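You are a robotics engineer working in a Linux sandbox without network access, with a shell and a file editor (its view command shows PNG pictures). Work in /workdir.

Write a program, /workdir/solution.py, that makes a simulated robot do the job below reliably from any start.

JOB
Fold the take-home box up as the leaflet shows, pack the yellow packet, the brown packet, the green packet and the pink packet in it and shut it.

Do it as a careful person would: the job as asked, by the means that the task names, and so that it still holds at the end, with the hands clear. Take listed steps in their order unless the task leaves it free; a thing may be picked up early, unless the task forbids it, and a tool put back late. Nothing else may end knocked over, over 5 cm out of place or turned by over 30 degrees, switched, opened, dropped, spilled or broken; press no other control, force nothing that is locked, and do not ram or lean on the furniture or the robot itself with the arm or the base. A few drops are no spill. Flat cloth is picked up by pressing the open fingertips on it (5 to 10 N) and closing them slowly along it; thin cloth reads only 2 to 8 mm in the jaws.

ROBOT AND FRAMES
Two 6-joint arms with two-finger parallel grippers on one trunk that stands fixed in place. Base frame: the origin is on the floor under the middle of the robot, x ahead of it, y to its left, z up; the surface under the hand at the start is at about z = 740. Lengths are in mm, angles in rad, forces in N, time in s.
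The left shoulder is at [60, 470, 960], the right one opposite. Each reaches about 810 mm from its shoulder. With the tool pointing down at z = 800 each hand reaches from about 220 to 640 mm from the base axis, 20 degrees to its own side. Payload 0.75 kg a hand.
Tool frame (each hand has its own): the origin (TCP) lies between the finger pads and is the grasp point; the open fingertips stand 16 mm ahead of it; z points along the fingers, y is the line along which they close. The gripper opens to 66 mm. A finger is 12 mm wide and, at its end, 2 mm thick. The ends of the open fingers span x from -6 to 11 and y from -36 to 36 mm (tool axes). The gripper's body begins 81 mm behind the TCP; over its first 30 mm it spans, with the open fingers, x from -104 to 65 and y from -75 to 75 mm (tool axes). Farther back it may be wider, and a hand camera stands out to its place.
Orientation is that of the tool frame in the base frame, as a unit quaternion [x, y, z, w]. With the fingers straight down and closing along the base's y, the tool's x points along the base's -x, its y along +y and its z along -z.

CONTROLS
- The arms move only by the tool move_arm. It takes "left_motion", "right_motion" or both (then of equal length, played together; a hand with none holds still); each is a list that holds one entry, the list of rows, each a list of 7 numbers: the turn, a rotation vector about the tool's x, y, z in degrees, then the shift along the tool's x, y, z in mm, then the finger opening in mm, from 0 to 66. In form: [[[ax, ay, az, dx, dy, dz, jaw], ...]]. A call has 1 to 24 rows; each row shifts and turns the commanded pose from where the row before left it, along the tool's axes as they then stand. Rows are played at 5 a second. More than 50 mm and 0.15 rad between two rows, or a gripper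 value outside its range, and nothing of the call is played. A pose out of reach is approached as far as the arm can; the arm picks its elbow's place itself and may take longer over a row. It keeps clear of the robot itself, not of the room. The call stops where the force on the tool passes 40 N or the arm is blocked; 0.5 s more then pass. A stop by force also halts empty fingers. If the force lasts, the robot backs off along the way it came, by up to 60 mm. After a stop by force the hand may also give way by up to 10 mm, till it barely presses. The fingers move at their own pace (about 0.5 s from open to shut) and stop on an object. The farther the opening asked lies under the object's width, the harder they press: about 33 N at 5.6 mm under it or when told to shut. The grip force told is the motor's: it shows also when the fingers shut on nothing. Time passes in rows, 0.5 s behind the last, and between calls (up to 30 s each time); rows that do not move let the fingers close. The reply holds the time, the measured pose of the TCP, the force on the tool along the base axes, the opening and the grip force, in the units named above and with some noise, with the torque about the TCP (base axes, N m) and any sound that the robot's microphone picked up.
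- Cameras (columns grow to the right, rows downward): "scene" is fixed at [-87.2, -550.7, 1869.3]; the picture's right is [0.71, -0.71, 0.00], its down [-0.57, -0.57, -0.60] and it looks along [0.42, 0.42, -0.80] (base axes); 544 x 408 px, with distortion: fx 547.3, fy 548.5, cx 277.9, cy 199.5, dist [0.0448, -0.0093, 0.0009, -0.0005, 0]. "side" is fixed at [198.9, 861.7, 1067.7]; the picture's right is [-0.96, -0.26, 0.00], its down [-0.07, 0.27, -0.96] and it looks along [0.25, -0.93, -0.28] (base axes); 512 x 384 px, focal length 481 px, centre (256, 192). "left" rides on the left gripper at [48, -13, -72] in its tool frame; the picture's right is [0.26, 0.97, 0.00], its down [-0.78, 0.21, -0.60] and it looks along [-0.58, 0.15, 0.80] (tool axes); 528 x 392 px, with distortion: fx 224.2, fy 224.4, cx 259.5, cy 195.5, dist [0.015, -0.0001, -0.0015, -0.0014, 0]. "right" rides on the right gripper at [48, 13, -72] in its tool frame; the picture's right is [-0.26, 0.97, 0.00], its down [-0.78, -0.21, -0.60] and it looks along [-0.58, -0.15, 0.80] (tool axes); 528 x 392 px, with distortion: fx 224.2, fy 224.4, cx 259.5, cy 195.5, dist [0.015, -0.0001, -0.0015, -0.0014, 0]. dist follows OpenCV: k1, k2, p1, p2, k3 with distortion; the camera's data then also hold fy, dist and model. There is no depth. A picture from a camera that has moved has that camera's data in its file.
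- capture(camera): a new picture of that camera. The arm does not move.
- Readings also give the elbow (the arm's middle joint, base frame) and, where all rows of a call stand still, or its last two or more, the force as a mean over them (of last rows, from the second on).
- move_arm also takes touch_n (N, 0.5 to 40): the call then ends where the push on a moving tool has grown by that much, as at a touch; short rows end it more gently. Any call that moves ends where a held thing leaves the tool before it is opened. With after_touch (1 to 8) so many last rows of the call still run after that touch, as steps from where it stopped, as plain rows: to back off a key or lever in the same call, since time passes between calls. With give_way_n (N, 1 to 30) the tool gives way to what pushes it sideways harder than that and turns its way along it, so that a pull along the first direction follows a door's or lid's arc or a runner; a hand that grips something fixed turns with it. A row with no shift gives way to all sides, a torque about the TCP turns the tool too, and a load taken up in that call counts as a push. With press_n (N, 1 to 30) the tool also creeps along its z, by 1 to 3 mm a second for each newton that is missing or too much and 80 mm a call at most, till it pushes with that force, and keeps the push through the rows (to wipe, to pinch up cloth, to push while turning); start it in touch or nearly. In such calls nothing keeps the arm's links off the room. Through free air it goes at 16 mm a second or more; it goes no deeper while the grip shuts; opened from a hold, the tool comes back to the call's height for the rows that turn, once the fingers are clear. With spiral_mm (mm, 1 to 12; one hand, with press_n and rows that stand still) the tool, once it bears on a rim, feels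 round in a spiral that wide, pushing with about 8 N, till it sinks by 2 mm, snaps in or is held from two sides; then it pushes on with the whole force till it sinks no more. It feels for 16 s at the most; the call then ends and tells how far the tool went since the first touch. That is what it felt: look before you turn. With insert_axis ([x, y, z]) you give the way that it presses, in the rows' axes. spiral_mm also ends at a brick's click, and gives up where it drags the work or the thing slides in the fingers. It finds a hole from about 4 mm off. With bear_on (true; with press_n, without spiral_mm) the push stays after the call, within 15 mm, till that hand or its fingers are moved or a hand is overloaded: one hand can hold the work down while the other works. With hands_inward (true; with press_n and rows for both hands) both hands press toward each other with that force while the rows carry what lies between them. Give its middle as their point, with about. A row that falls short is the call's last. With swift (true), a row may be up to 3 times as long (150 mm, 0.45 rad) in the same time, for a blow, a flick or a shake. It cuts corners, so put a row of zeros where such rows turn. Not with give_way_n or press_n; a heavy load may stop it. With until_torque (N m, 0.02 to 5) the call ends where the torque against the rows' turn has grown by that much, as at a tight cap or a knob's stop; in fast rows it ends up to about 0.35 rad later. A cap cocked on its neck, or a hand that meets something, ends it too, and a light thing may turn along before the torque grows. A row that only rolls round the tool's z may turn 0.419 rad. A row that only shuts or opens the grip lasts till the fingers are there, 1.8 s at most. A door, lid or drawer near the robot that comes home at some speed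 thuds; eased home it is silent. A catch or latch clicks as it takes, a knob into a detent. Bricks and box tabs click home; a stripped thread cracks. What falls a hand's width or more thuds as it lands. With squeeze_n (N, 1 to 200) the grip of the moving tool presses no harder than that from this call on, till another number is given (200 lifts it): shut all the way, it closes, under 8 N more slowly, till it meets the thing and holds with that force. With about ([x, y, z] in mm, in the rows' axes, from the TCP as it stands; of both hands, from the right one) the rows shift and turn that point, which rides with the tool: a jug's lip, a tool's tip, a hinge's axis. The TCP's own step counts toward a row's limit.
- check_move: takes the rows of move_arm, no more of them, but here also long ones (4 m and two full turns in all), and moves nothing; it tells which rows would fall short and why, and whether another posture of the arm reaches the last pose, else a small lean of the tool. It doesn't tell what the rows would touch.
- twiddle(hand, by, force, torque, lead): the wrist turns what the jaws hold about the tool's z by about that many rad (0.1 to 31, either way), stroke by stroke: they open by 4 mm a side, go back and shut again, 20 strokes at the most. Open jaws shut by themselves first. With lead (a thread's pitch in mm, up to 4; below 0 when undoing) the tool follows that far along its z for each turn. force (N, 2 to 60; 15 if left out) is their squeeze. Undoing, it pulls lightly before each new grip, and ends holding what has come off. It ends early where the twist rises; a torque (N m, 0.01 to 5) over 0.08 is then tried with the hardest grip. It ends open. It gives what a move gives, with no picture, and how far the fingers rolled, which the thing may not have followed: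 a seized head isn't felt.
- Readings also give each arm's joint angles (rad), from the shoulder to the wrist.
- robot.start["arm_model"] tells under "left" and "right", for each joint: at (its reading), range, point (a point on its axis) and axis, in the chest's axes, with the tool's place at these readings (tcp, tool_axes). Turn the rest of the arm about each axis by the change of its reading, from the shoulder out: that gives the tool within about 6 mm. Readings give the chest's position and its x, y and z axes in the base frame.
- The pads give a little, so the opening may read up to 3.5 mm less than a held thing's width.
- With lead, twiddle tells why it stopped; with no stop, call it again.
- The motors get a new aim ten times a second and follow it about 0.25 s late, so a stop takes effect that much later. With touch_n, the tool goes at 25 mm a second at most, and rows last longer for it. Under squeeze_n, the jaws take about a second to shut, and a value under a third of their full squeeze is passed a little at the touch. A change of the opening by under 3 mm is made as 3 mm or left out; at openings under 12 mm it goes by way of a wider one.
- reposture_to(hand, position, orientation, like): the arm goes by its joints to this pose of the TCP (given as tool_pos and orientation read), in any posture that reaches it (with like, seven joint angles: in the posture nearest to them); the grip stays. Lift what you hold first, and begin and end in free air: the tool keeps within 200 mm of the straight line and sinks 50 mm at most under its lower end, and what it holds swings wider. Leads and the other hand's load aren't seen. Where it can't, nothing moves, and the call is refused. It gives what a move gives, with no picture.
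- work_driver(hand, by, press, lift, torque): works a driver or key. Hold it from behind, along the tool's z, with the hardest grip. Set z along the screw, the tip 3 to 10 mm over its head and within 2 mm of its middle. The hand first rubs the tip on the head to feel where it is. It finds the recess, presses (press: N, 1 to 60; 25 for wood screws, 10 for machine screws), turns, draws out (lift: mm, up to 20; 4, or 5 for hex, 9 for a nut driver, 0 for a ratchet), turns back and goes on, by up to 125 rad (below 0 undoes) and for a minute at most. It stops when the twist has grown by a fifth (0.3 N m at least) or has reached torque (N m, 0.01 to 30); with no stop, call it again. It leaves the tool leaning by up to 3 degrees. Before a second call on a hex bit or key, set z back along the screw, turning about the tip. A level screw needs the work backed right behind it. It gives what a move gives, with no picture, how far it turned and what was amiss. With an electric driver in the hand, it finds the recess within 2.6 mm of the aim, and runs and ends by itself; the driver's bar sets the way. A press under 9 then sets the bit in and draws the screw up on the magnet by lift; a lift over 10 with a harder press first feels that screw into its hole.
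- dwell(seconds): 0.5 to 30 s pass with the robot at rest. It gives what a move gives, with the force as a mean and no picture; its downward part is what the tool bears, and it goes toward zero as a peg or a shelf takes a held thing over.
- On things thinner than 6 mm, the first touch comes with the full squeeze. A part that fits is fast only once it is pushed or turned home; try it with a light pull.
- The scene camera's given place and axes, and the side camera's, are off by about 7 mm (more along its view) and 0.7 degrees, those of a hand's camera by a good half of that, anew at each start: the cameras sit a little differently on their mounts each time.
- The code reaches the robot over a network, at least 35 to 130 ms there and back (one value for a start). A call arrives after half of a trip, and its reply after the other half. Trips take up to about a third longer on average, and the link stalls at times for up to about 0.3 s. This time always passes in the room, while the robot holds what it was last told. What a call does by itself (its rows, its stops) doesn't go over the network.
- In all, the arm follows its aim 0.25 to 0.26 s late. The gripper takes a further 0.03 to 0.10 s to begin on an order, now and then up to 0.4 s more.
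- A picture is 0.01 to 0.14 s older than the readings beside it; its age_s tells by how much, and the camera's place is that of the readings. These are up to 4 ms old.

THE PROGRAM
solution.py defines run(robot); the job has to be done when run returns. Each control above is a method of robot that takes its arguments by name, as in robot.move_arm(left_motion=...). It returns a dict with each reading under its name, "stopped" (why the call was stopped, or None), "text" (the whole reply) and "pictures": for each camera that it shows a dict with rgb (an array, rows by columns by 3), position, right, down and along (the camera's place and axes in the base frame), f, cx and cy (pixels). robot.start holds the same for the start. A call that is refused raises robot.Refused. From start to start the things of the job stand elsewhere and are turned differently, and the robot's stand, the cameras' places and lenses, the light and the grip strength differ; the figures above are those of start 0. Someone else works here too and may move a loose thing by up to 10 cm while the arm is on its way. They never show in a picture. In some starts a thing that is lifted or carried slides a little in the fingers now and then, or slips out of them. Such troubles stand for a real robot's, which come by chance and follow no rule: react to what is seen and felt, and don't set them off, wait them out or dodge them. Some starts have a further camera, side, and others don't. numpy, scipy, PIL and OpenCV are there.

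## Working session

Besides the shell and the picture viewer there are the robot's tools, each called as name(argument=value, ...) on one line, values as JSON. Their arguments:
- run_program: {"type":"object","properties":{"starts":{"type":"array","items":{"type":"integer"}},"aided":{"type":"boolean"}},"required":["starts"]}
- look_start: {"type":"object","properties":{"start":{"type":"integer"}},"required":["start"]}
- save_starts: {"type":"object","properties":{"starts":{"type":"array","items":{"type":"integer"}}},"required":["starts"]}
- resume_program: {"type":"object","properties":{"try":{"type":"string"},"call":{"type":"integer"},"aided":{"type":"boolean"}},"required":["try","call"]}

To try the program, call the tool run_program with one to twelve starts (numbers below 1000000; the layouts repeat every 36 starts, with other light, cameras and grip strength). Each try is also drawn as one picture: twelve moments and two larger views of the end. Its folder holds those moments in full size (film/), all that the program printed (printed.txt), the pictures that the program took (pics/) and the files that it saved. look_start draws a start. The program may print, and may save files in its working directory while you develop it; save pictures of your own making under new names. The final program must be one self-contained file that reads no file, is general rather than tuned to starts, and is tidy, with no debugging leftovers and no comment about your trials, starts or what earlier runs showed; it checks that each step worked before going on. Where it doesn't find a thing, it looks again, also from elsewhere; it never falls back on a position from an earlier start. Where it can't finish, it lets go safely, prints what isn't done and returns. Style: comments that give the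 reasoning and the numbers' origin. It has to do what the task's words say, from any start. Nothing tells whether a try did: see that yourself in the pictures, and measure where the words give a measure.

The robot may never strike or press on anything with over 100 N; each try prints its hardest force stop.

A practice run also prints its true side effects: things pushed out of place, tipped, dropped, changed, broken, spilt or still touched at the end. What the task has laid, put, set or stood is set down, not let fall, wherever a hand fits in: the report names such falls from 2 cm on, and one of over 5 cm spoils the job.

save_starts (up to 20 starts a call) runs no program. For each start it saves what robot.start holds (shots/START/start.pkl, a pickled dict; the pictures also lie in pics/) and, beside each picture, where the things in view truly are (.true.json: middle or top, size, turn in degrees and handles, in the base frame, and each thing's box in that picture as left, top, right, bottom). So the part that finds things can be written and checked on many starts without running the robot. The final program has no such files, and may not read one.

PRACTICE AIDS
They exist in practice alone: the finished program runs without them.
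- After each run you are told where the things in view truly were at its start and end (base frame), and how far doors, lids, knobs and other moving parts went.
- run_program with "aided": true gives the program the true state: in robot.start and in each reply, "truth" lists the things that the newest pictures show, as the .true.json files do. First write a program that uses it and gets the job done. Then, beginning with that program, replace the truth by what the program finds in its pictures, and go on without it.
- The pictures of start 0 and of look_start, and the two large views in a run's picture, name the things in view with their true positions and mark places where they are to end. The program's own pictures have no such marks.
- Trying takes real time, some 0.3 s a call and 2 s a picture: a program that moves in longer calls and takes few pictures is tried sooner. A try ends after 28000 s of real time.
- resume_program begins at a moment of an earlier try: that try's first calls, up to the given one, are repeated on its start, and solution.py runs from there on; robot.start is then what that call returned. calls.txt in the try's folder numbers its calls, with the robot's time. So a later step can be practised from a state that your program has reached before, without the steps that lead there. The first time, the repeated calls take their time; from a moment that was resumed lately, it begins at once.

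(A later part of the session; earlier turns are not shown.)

```bash
cd /workdir && sed -n '/^STEP call 315/,/^STEP call 339/p' runs/049_start3/log.txt | cut -c1-200 | sed -E 's/(ns|nfe|nbe|fs|fbe|ffe)=[-0-9]+ //g' | head -18;  sed -n '/^STEP call 194/,/^STEP call 228/p' runs/049_start20/log.txt | cut -c1-200 | sed -E 's/(ns|nfe|nbe|fs|fbe|ffe)=[-0-9]+ //g' | grep -E "prise|hold"; sed -n '/def roll/,$p' dev/b2.py; cat dev/e12.py
```

```text
STEP call 315 t561 fold the front wall | T[382 -11 -7] fw=44 wt=8 iw=1
   316  566 roll_front:1708      L[0 32 6]d[-0 1 0]F[2 0 21]w0 R[-2 -182 110]d[-2 -1 -2]F[2 3 -2]w0 T[382 -11 -7] fw=44 wt=8 iw=1
   317  567 roll_front:1709      L[0 32 6]d[-0 1 0]F[1 -1 21]w0 R[3 -164 65]d[3 2 3]F[-2 -2 2]w0 T[382 -11 -7] fw=44 wt=8 iw=1
   318  569 roll_front:1714      L[0 32 6]d[-0 1 0]F[1 -2 21]w0 R[1 -90 80]d[1 -0 0]F[-1 -5 2]w0 T[382 -11 -7] fw=84 wt=11 iw=3
   319  570 roll_front:1726      L[0 32 6]d[-0 1 0]F[1 -1 20]w0 R[1 -81 58]d[1 -1 0]F[-3 -4 8]w41 T[382 -11 -7] fw=91 wt=30 iw=12
   320  572 roll_front:1726      L[0 32 6]d[-0 1 0]F[2 0 21]w0 R[0 -78 35]d[0 -6 -5]F[-1 -1 6]w42 T[382 -11 -7] fw=85 wt=91 iw=12
   321  574 roll_front:1726      L[0 32 6]d[-0 1 0]F[2 -2 20]w0 R[2 -77 25]d[2 -2 1]F[-3 -3 8]w31 T[382 -11 -7] fw=88 wt=98 iw=37
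   322  575 roll_front:1728      L[0 32 6]d[-0 1 0]F[1 -1 21]w0 R[4 -73 14]d[4 -1 3]F[-2 -3 6]w37 T[382 -11 -7] fw=88 wt=98 iw=43
   323  577 roll_front:1730      L[0 32 6]d[-0 2 0]F[0 0 22]w0 R[4 -75 14]d[4 -0 3]F[4 7 -0]w26 T[382 -11 -7] fw=88 wt=98 iw=54
   324  578 roll_front:1730      L[0 32 6]d[-0 2 0]F[0 1 22]w0 R[3 -78 14]d[3 0 3]F[5 8 0]w21 T[382 -11 -7] fw=88 wt=96 iw=62
   325  580 roll_front:1730      L[0 32 6]d[-0 2 0]F[1 -1 21]w0 R[3 -79 15]d[3 2 4]F[1 7 -1]w17 T[382 -11 -7] fw=88 wt=84 iw=80
   326  581 roll_front:1730      L[0 32 6]d[-0 2 0]F[2 -1 20]w0 R[3 -82 16]d[3 1 5]F[2 3 -0]w13 T[382 -11 -7] fw=89 wt=72 iw=100
   327  582 roll_front:1730      L[0 32 6]d[-0 2 0]F[2 -3 20]w0 R[3 -83 16]d[3 0 5]F[-1 -1 14]w8 T[382 -11 -7] fw=90 wt=70 iw=110
   328  583 lock_front:1737      L[0 32 6]d[-0 2 0]F[1 -0 22]w0 R[3 -87 21]d[3 -4 -1]F[0 2 -2]w24 T[382 -11 -7] fw=90 wt=70 iw=108
     !! 329 stopped in row 5 (left hand): the force on the tool passed its limit at 40 N (the readings are from after the stop); the commanded pose is now the measured one ['stopped in row 5 (left han
   329  585 lock_front:1738      L[0 31 7]d[-0 1 1]F[1 -0 0]w0 R[1 -83 23]d[1 -0 1]F[1 1 3]w9 T[380 -12 -7] fw=90 wt=70 iw=109
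>> Trouble when trying to fold the front wall: stopped in row 5 (left hand): the force on the tool passed its limit at 40 N (the readings are from after the stop); the commanded pose is now the measur
   330  586 withdraw:2002        L[14 19 45]d[13 -12 40]F[0 -1 -2]w0 R[1 -83 23]d[-0 0 -0]F[-1 -0 0]w8 T[380 -12 -7] fw=90 wt=70 iw=110
   195  339 hold:1031            L[2 38 25]d[0 -0 0]F[4 -3 -4]w0 R[1 -128 103]d[0 -1 -2]F[3 3 -2]w66 T[377 5 0] fbe=84
   196  340 hold:1032            L[1 35 30]d[1 2 -1]F[-1 1 -2]w0 R[1 -128 103]d[0 -1 -2]F[2 2 -2]w66 T[377 5 0] fbe=84
   197  341 hold:1033            L[-2 34 19]d[-2 0 1]F[-3 4 2]w0 R[1 -128 103]d[0 -0 -2]F[3 3 -2]w66 T[377 5 0] fbe=84
   198  343 hold:1034            L[1 33 7]d[1 -1 2]F[4 -7 20]w0 R[1 -128 103]d[0 -0 -2]F[3 2 -2]w66 T[377 5 0] fbe=84
   203  348 prise:1493           L[1 33 7]d[1 -1 1]F[3 -4 20]w0 R[5 -152 76]d[0 -0 0]F[3 3 -1]w66 T[377 5 0] fbe=84
   204  350 prise:1494           L[1 33 7]d[1 -1 1]F[3 -5 19]w0 R[5 -152 14]d[-0 -1 -2]F[1 1 2]w66 T[377 5 0] fbe=84
   205  351 prise:1495           L[1 33 7]d[1 -1 1]F[3 -4 20]w0 R[3 -155 4]d[-2 -3 -1]F[-1 -1 3]w66 T[377 5 0] fbe=84
   206  352 prise:1504           L[1 33 7]d[1 -1 1]F[3 -4 19]w0 R[4 -143 5]d[-1 1 1]F[-5 -9 6]w66 T[377 5 0] fbe=84
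   207  354 prise:1505           L[1 34 7]d[2 0 1]F[1 5 22]w0 R[4 -142 5]d[-1 2 1]F[-4 -19 5]w66 T[377 5 0] fbe=84
   208  357 prise:1510           L[1 34 8]d[1 -0 2]F[1 4 22]w0 R[3 -125 56]d[-2 2 -1]F[2 -6 -2]w66 T[377 6 0] fw=24 wt=13 iw=11
   209  359 prise:1519           L[1 34 8]d[1 -0 2]F[2 4 21]w0 R[3 -125 57]d[-1 3 0]F[1 -7 -0]w66 T[377 6 0] fw=25 wt=13 iw=11
   210  360 prise:1520           L[1 34 7]d[1 0 2]F[4 -3 21]w0 R[4 -156 44]d[-1 -2 -1]F[2 4 -2]w66 T[377 6 0] fw=6
   216  370 prise:1493           L[1 33 7]d[1 0 2]F[3 -4 22]w0 R[5 -153 77]d[-0 -1 1]F[3 3 -0]w66 T[377 6 0] fw=6
   217  372 prise:1494           L[1 34 7]d[1 1 1]F[3 -5 20]w0 R[4 -154 16]d[-1 -2 1]F[1 2 2]w66 T[377 6 0] fw=6
   218  373 prise:1495           L[1 34 7]d[1 1 1]F[3 -5 21]w0 R[3 -154 5]d[-2 -3 -1]F[-2 -2 5]w66 T[377 6 0] fw=6
   219  374 prise:1504           L[1 34 7]d[1 1 1]F[3 -3 20]w0 R[3 -142 5]d[-1 2 1]F[-4 -8 7]w66 T[377 6 0] fw=6
   220  375 prise:1505           L[1 34 7]d[1 1 1]F[1 6 22]w0 R[4 -141 5]d[-1 3 1]F[-6 -20 11]w66 T[377 6 1] fw=6
   221  379 prise:1510           L[1 34 7]d[1 1 1]F[1 5 23]w0 R[2 -121 55]d[-3 6 -2]F[0 -4 -3]w66 T[377 6 1] fw=32 wt=8 iw=7
   222  381 prise:1519           L[1 34 7]d[1 1 1]F[1 5 23]w0 R[3 -121 55]d[-2 7 -2]F[1 -5 -2]w66 T[377 6 1] fw=33 wt=8 iw=7
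   223  382 prise:1520           L[1 34 7]d[1 1 1]F[2 -1 23]w0 R[5 -156 42]d[0 -2 -4]F[3 3 -2]w66 T[377 6 1] fw=11
def roll(s,u=0,th0=12):
    L,R=s.L,s.R; e=-V; o=vec(u,-86.5,1.5); Rt=tv(42,10); f=arc(e,UP,71)[0]
    s.go(R,(o+e*85+UP*105,None,0),(o+e*80+UP*60,Rt,0),learn=True); P=[]
    for th in (45,60,75,90):
        d,m=arc(e,UP,th); P.append((o+d*89.7-m*3-(f if th<71 else d)*11,Rt,0,m*3))
    s.go(R,*P); s.tell('up',R); P=[]
    for ph,lam,jaw in[(90,42,0),(105,42,12),(120,42,28),(135,42,41),(150,36,46),(165,28,45),(180,20,42),(195,14,39),(210,8,35),(225,4,31),(240,0,24),(255,0,17),(270,0,9)]:
        d,m=arc(e,UP,ph); c=o+UP*43.1-V*1.5+arc(e,UP,min(ph,180))[0]*6.7; Rt=tv(lam,10)
        P.append((c+d*29-m*2.5-finger(Rt,V,jaw),Rt,jaw,vec(0,np.interp(ph,[90,120,150,180],[3,3.5,2,0]),m[2]*8)))
    s.go(R,*P[:4]); s.tell('135',R); s.go(R,*P[4:7]); s.tell('180',R); s.go(R,*P[7:10]); s.tell('225',R); s.go(R,*P[10:]); s.tell('270',R)
    s.go(R,(P[-1][0],None,2),still=4); s.tell('pinch',R); s.snap('scene'); s.save('c')
    s.go(R,(P[-1][0],None,25),(P[-1][0]+UP*70,)); s.tell('free',R)
def trial(a,path):
    q,err=a.posture(*path[0][:2]); worst=err; top=0
    for p in path:
        q,err=a.solve(p[0],p[1],q); worst=max(worst,err); top=max(top,abs(q[5]))
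    return worst,top
def twist(s,a,su,sv,e0=-15,top=150,side=88,r=36):
    d,m=arc(U*su,UP,side); o=vec(91.5*su,83.2*sv,1.5)
    def at(th,sg): dd,mm=arc(V*sv,m,th); return o+d*27+dd*r,axes(-d,sg*mm)
    ths=np.linspace(e0,top,12)
    T={sg:trial(a,[(s.W(at(t,sg)[0]),s.Rb@at(t,sg)[1]) for t in ths]) for sg in(1,-1)}; sg=min(T,key=lambda k:T[k][0]+3*T[k][1]); print('twist',su,sv,np.round(T[sg],1))
    p,R=at(e0,sg); s.fly(a,p+UP*55,R,56); s.go(a,(p,),step=15,learn=True); s.go(a,(p,R,0),still=3); s.tell('pinch',a)
    s.go(a,*[at(t,sg) for t in ths[1:]]); s.wait(2.5); s.tell('ear',a)
    s.go(a,*[at(t,sg) for t in np.linspace(top,98,5)[1:]],still=0); p,R=at(98,sg); s.go(a,(p,R,24),still=2); s.go(a,(p+UP*50,),step=20); s.tell('free')
def drag(s,x,y,yaw,f=7):
    L,R=s.L,s.R; H={L:(0,200,tool(15,110)),R:(0,-30,tool(25,-110))}
    for a,(u,v,Rt) in H.items(): s.hold(a,u,v,Rt,f=f); a.holding=False
    x0,y0,w0=*s.pb[:2],logrot(s.Rb)[2]; n=int(max(np.hypot(x-x0,y-y0),abs(yaw-w0)*200)/6)+1; P={a:[] for a in H}; loc={a:s.B(a.aim[0]) for a in H}; last={a:a.aim[0] for a in H}
    for k in range(1,n+1):
        t=k/n; s.setbox(x0+(x-x0)*t,y0+(y-y0)*t,w0+(yaw-w0)*t)
        for a in H:
            p=s.W(loc[a]); P[a].append((p,a.aim[1],0,-UP*f+unit(p-last[a])*f*.45)); last[a]=p
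    s.play(P); s.tell('dragged',L,R)
    s.play({a:s.path(a,[(loc[a],),(loc[a]+UP*60,)]) for a in H}); s.snap('scene'); s.rebox(); s.tell('drag end')
def side2(s,sg,top=158):
    L,R=s.L,s.R; e=U*sg; RL=ry(7*sg)@tool(15 if sg<0 else 30,90)
    for k in range(4):
        s.rebox(); v=s.at(R)[0][1]+17; s.prise(L,R,vec(91.5*sg,v,1.5),e,43.5,RL,top=38); s.rebox(); s.tell('prised')
        if abs(s.ang['fs' if sg>0 else 'ns'])>=8: break
    else: raise SystemExit('no lift')
    o=vec(91.5*sg,v+22,1.5); off=finger(RL,e,66); hp=R.push.copy()
    s.play({L:s.path(L,[(o+e*52+UP*25-off,),(o+e*50+UP*5-off,)],12),R:[(*R.aim,0,hp)]})
    s.play({L:s.path(L,[(o+e*44+UP*4-off,)],12),R:[(*R.aim,0,hp+s.Rb@e*4-UP*4)]},still=0)
    p,_,jaw,f=s.bend(L,o,e,43.5,RL,[25,35,45,55,65,75,90,105,120,135,top-12,top-6,top])
    for k in range(6):
        a=s.reached(L,o,e)
        if a>top-2: break
        f=f+arc(e,UP,top)[1]*min(5,(top-a)*.6); s.go(L,(p,RL,jaw,f),still=2)
    s.wait(2); s.tell('over %.0f'%s.reached(L,o,e),L,R)
    off=finger(RL,e,16); s.play({L:s.path(L,[(o+arc(e,UP,t)[0]*42-off,) for t in np.linspace(top,85,4)]+[(o+e*10+UP*70-off,)]),R:[(*R.aim,0,hp)]}); s.tell('rest',L)
def prise2(s,a,h,o,e,L,R,N=14,T=5.5,top=44):
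    off=finger(R,e,66,low(R)); p=o+e*L-UP*1.5-off
    s.fly(a,p+e*8+UP*70,R,66); s.go(a,(p+e*8+UP*10,),step=20,learn=True)
    s.go(a,(p+e*8,R,66,-UP*2),step=5)
    dz=np.clip(s.at(a)[0][2]-p[2]-.5,-2,4); p=p+UP*dz; off=off-UP*dz; hp=h.push.copy(); a.heavy=True
    s.go(a,(p,R,66,-e*5-UP*3),step=3,still=0)
    s.play({a:s.path(a,[(p,R,66,-e*15*k-UP*3) for k in(.6,1)]),h:[(*h.aim,h.jaw,hp+s.Rb@e*N*.55*k) for k in(.6,1)]}); s.tell('load %.1f'%dz,a); a.heavy=False
    def wp(th,t): d,m=arc(e,UP,th); return (o+d*L-m*1.5-off,R,66,-d*np.interp(th,[8,18],[14,N])+m*t)
    s.go(a,*[wp(th*top/42,T*t) for th,t in [(0,-.3),(.5,0),(1,0),(2,.2),(3,.3),(4.5,.4),(6,.5),(8,.6),(10,.7),(14,.8),(18,.9),(22,1),(26,1),(30,1),(34,1),(38,1)]],still=0); t=T
    for k in range(4):
        x=s.at(a)[0]+off-o; th=np.degrees(np.arctan2(x@UP,x@e)+1.5/L); r=np.hypot(x@UP,x@e)
        print('   th %.0f r %.1f'%(th,r-L),end='')
        if th>top-4 or r<L-10: break
        t+=min(2,(top-th)*.15); s.go(a,wp(top,t),still=0)
    s.wait(1); s.tell('lifted',a)
    s.play({a:s.path(a,[(s.B(a.aim[0])+e*12,),(p+e*8+UP*30,)]),h:[(*h.aim,h.jaw,hp)]})
def bend2(s,a,h,o,e,L,R,top,T=6,th0=12):
    hp=h.push.copy(); b=np.arcsin((-np.sign(R[:,1]@e)*R[:,1])[2])+.07; up=UP*np.cos(b)+e*np.sin(b); off=finger(R,e,66,low(R)); lap0=L*np.sin(np.radians(th0))-3
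    def wp(th,x=0):
        d,m=arc(e,UP,th); c=o+d*L-m*1.5; jaw=np.interp(th,[40,90],[66,16]); late=th>=90-np.degrees(b); lap=np.interp(th,[50,80],[lap0,9])
        p=c-d*lap if late else c-up*lap
        return (p-finger(R,e,jaw,low(R)*(th<50)),R,jaw,m*(x+T*L/(L-lap*late)*np.clip((th-th0)/18,0,1))-d*np.interp(th,[30,65],[8,0]))
    p=wp(th0)[0]; s.go(a,(p+e*9+UP*22,R),(p+e*7,),step=12)
    s.play({a:s.path(a,[(p,R,66,-e*2),wp(th0)],4),h:[(*h.aim,h.jaw,hp+s.Rb@e*f) for f in (1,2,4,5)]},still=0)
    s.go(a,*[wp(t) for t in th0+np.array([2,5,9,14,20,27,34,41])],still=0); s.tell('53',a); x=0
    s.go(a,*[wp(t) for t in np.r_[65,80,np.arange(95,top-14,15),top-12,top-6,top]],still=1)
    for k in range(6):
        th=s.reached(a,o,e)
        if th>top-2: break
        x+=min(5,(top-th)*.6); s.go(a,wp(top,x),still=1)
    s.wait(2); s.tell('over %.0f'%s.reached(a,o,e),a,h)
    off=finger(R,e,16); s.play({a:s.path(a,[(o+arc(e,UP,t)[0]*(L-2)-off,) for t in np.linspace(top,85,4)]+[(o+e*10+UP*70-off,)]),h:[(*h.aim,h.jaw,hp)]}); s.tell('rest',a)
def side2(s,sg,top=157):
    L,R=s.L,s.R; e=U*sg; RL=ry(7*sg)@tool(15 if sg<0 else 30,90)
    for k in range(4):
        s.rebox(); v=s.at(R)[0][1]+17; prise2(s,L,R,vec(91.5*sg,v,1.5),e,43.5,RL); s.rebox(); s.tell('prised')
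        if abs(s.ang['fs' if sg>0 else 'ns'])>=10: break
    else: raise SystemExit('no lift')
    bend2(s,L,R,vec(91.5*sg,v+18,1.5),e,43.5,RL,top)
def refold(s,a,o,e,L,R,top,T=5,th0=60):
    def wp(th,x=0):
        d,m=arc(e,UP,th); return (o+d*(L-9)-m*1.5-finger(R,e,16),R,16,m*x)
    p=wp(th0)[0]; s.fly(a,p+e*6+UP*50,R,16); s.go(a,(p+e*6,),step=20,learn=True); x=T
    s.go(a,*[wp(t,T*np.clip((t-80)/60,0,1)) for t in np.r_[np.arange(th0,top-14,15),top-12,top-6,top]],still=1)
    for k in range(6):
        th=s.reached(a,o,e)
        if th>top-2: break
        x+=min(5,(top-th)*.6); s.go(a,wp(top,x),still=1)
    s.wait(2); s.tell('over %.0f'%s.reached(a,o,e),a)
    off=finger(R,e,16); s.go(a,*[(o+arc(e,UP,t)[0]*(L-2)-off,) for t in np.linspace(top,85,4)],(o+e*10+UP*70-off,)); s.tell('rest',a)
def grab_side(s,v=-40):
    R=s.R; Rt=tool(40,-90); p=vec(-91.5,v,30)
    s.fly(R,p+UP*60,Rt,30); s.go(R,(p,),step=20,learn=True); s.go(R,(p,Rt,0),still=2); s.go(R,(p,Rt,0,-UP*10)); R.holding=True
def lid_up(s,top=42):
    L=s.L; o=vec(0,86.5,1.5)
    def at(th):
        d,m=arc(V,UP,th); return o+d*204.5+m*20,tv(7+th*1.1,10),0,m*1.3*(th>0)
    p,Rt=at(0)[:2]; s.fly(L,p+UP*60,Rt,44); s.go(L,(p,),step=20,learn=True); s.go(L,(p,Rt,0),still=2); s.tell('flap',L)
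    s.go(L,*[at(t) for t in np.linspace(0,top,9)[1:]]); s.wait(1.5); s.tell('top',L)
    s.go(L,*[at(t) for t in np.linspace(top,18,4)[1:]],still=0); p,Rt=at(18)[:2]; s.go(L,(p,Rt,40),still=2); s.go(L,(p-Rt[:,2]*45,)); s.tell('rest',L)
def lidpose(t):
    d,m=arc(V,UP,min(t,90)); h=vec(0,86.5,1.5)+d*43.3; d,m=arc(V,UP,t); return h+d*163.2,d,m
def hook(t,lap=35):
    c,d,m=lidpose(t); Rt=tool(42,90); g,n=arc(V,UP,max(62,t)); p=c-m*1.5-g*lap
    return p-n*5*abs(Rt[:,0]@n),Rt,0,m*(1.4 if t<90 else 2)
def shift(s,x,y,yaw):
    L,R=s.L,s.R; Rt=tv(12,12); p=vec(0,-83,30)
    s.go(R,(p+UP*40,tv(0,12),26),(p,),step=20,learn=True); s.go(R,(p,None,0),still=2)
    s.unhold(L,90); s.fly(L,vec(0,200,150),tool(15,100))
    s.setbox(x,y,yaw); s.go(R,(p,tv(0,12),0),step=15,still=2); s.go(R,(p,None,26),still=1); s.go(R,(p+UP*70,)); s.snap('scene'); s.rebox(); s.tell('shifted')
def wing(s,sg,top):
    L,R=s.L,s.R; e=U*sg; RL=ry(7*sg)@tool(15 if sg<0 else 30,90); key='fwg' if sg>0 else 'nw'
    for k in range(3):
        s.rebox(); v=s.at(R)[0][1]+17; prise2(s,L,R,vec(86.8*sg,v,1.5),e,34.2,RL,N=15,T=6.2); s.rebox(); s.tell('prised')
        if abs(s.ang[key])>=10: break
    else: raise SystemExit('no lift')
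    bend2(s,L,R,vec(86.8*sg,v+18,1.5),e,34.2,RL,top,T=6.5,th0=14)
def flap(s,top):
    L,R=s.L,s.R; RL=tv(-12,15)
    for k in range(3):
        s.rebox(); u=s.at(R)[0][0]; prise2(s,L,R,vec(u,293,1.5),V,35,RL,N=15,T=6.2); s.rebox(); s.tell('prised')
        if abs(s.ang['fl'])>=10: break
    else: raise SystemExit('no lift')
    bend2(s,L,R,vec(u,293,1.5),V,35,RL,top,T=6.5,th0=14)
def lid_up2(s,top=62,fl=55):
    L=s.L; o=vec(0,86.5,1.5)
    def at(th):
        d,m=arc(V,UP,th); lean=min(th+fl-90+5,8); f=arc(V,UP,90+lean)[0]
        return o+d*206.5+f*20,tv(lean,10),0,m*1.3*(th>0)
    p,Rt=at(0)[:2]; s.fly(L,p-Rt[:,2]*60,Rt,44); s.go(L,(p,),step=20,learn=True); s.go(L,(p,Rt,0),still=2); s.tell('flap',L)
    s.go(L,*[at(t) for t in np.linspace(0,top,12)[1:]]); s.wait(1.5); s.tell('top',L)
    s.go(L,*[at(t) for t in np.linspace(top,30,4)[1:]],still=0); p,Rt=at(30)[:2]; s.go(L,(p,Rt,40),still=2); s.go(L,(p-Rt[:,2]*45,)); s.tell('rest',L)
def straddle(al,th,lam,f=0,reach=22):
    c,d,m=lidpose(180-al); g,n=arc(V,UP,180-al+th); lo=c+g*reach-n*1.5; Rt=tv(lam,10); y=arc(V,UP,lam)[0]
    jaw=((c-m*1.5-lo)@m)/(y@m)
    return lo+y*jaw/2,Rt,jaw,n*f+m*1.5
def pack(s,c,yaw,u):
    R=s.R; best=None; dst=s.W(vec(u,5,16)); byaw=np.degrees(logrot(s.Rb)[2])
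    for az in(yaw%360,(yaw+180)%360):
      for lean in(0,10,20,30,38):
        Rg=tool(lean,az); Rp=tool(lean,byaw-90); src=vec(*c[:2],TABLE+13)
        q,e=R.posture(src,Rg); q2,e2=R.posture(dst,Rp)
        cost=10*(e+e2)+lean*.05+abs(q[5])+abs(q[3])+20*max(0,q[1]-1.1)+20*max(0,q2[1]-1.1)
        if best is None or cost<best[0]: best=cost,Rg,Rp,lean,az,e,e2
    _,Rg,Rp,*x=best; print('grasp',np.round(x,1)); Rg=s.Rb.T@Rg; Rp=s.Rb.T@Rp; p=s.B(src); d=s.B(dst)
    s.fly(R,p+UP*90,Rg,56); s.go(R,(p+UP*30,),step=30,learn=True); s.snap('right'); s.go(R,(p,),step=15); s.go(R,(p,None,0),still=5,squeeze_n=5); f0=s.wait(.5)['right_mean force'] if 0 else None; s.tell('grip %.1f'%R.grip,R)
    s.go(R,(p+UP*62,),step=20); s.tell('lift',R); s.snap('right')
    s.fly(R,d+UP*60,Rp,0); s.snap('right'); s.go(R,(d+UP*14,),step=15,learn=True); s.go(R,(d,),step=7); s.tell('down',R)
    s.go(R,(d,None,R.width+7),still=3); s.tell('open',R); s.go(R,(d+UP*80,),step=20,squeeze_n=200); s.snap('scene'); s.rebox(); print([(s.B(np.array(k['centre'])).round().tolist(),k['yaw'],k['tilt']) for k in s.pk])
def run(robot):
    s=load(robot,'034_start20/d'); L,R=s.L,s.R; s.strict=False
    def t(tag,r): print(tag,s.at(R)[0].round(1),'w%.1f g%.0f'%(R.width,R.grip),(s.Rb.T@R.force).round(),[s.ang[k] for k in('fw','wt','iw')],'%.1f'%sum(s.ang[k] for k in('fw','wt','iw')),r['stopped'],[l for l in r['text'].split('\n') if 'click' in l])
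    Rt=tv(0,10); s.snap('scene')
    s.go(R,(vec(0,-83,60),Rt,24),learn=True); r=s.go(R,(vec(0,-83,20),Rt,24),step=10); t('down',r)
    r=s.go(R,(vec(0,-83,20),Rt,0),still=4,squeeze_n=12); t('sq',r)
    for z,f in ((19,4),(18,8),(16,10),(14,12),(12,14),(10,16)):
        r=s.go(R,(vec(0,-83,z),Rt,0,-UP*f),still=1); t('dn%d'%f,r)
    s.go(R,(s.at(R)[0],Rt,0)); r=s.go(R,(vec(0,-83,12),Rt,25),still=2,squeeze_n=200); t('open',r)
    s.go(R,(vec(0,-83,70),)); s.snap('scene'); s.save('d')
```

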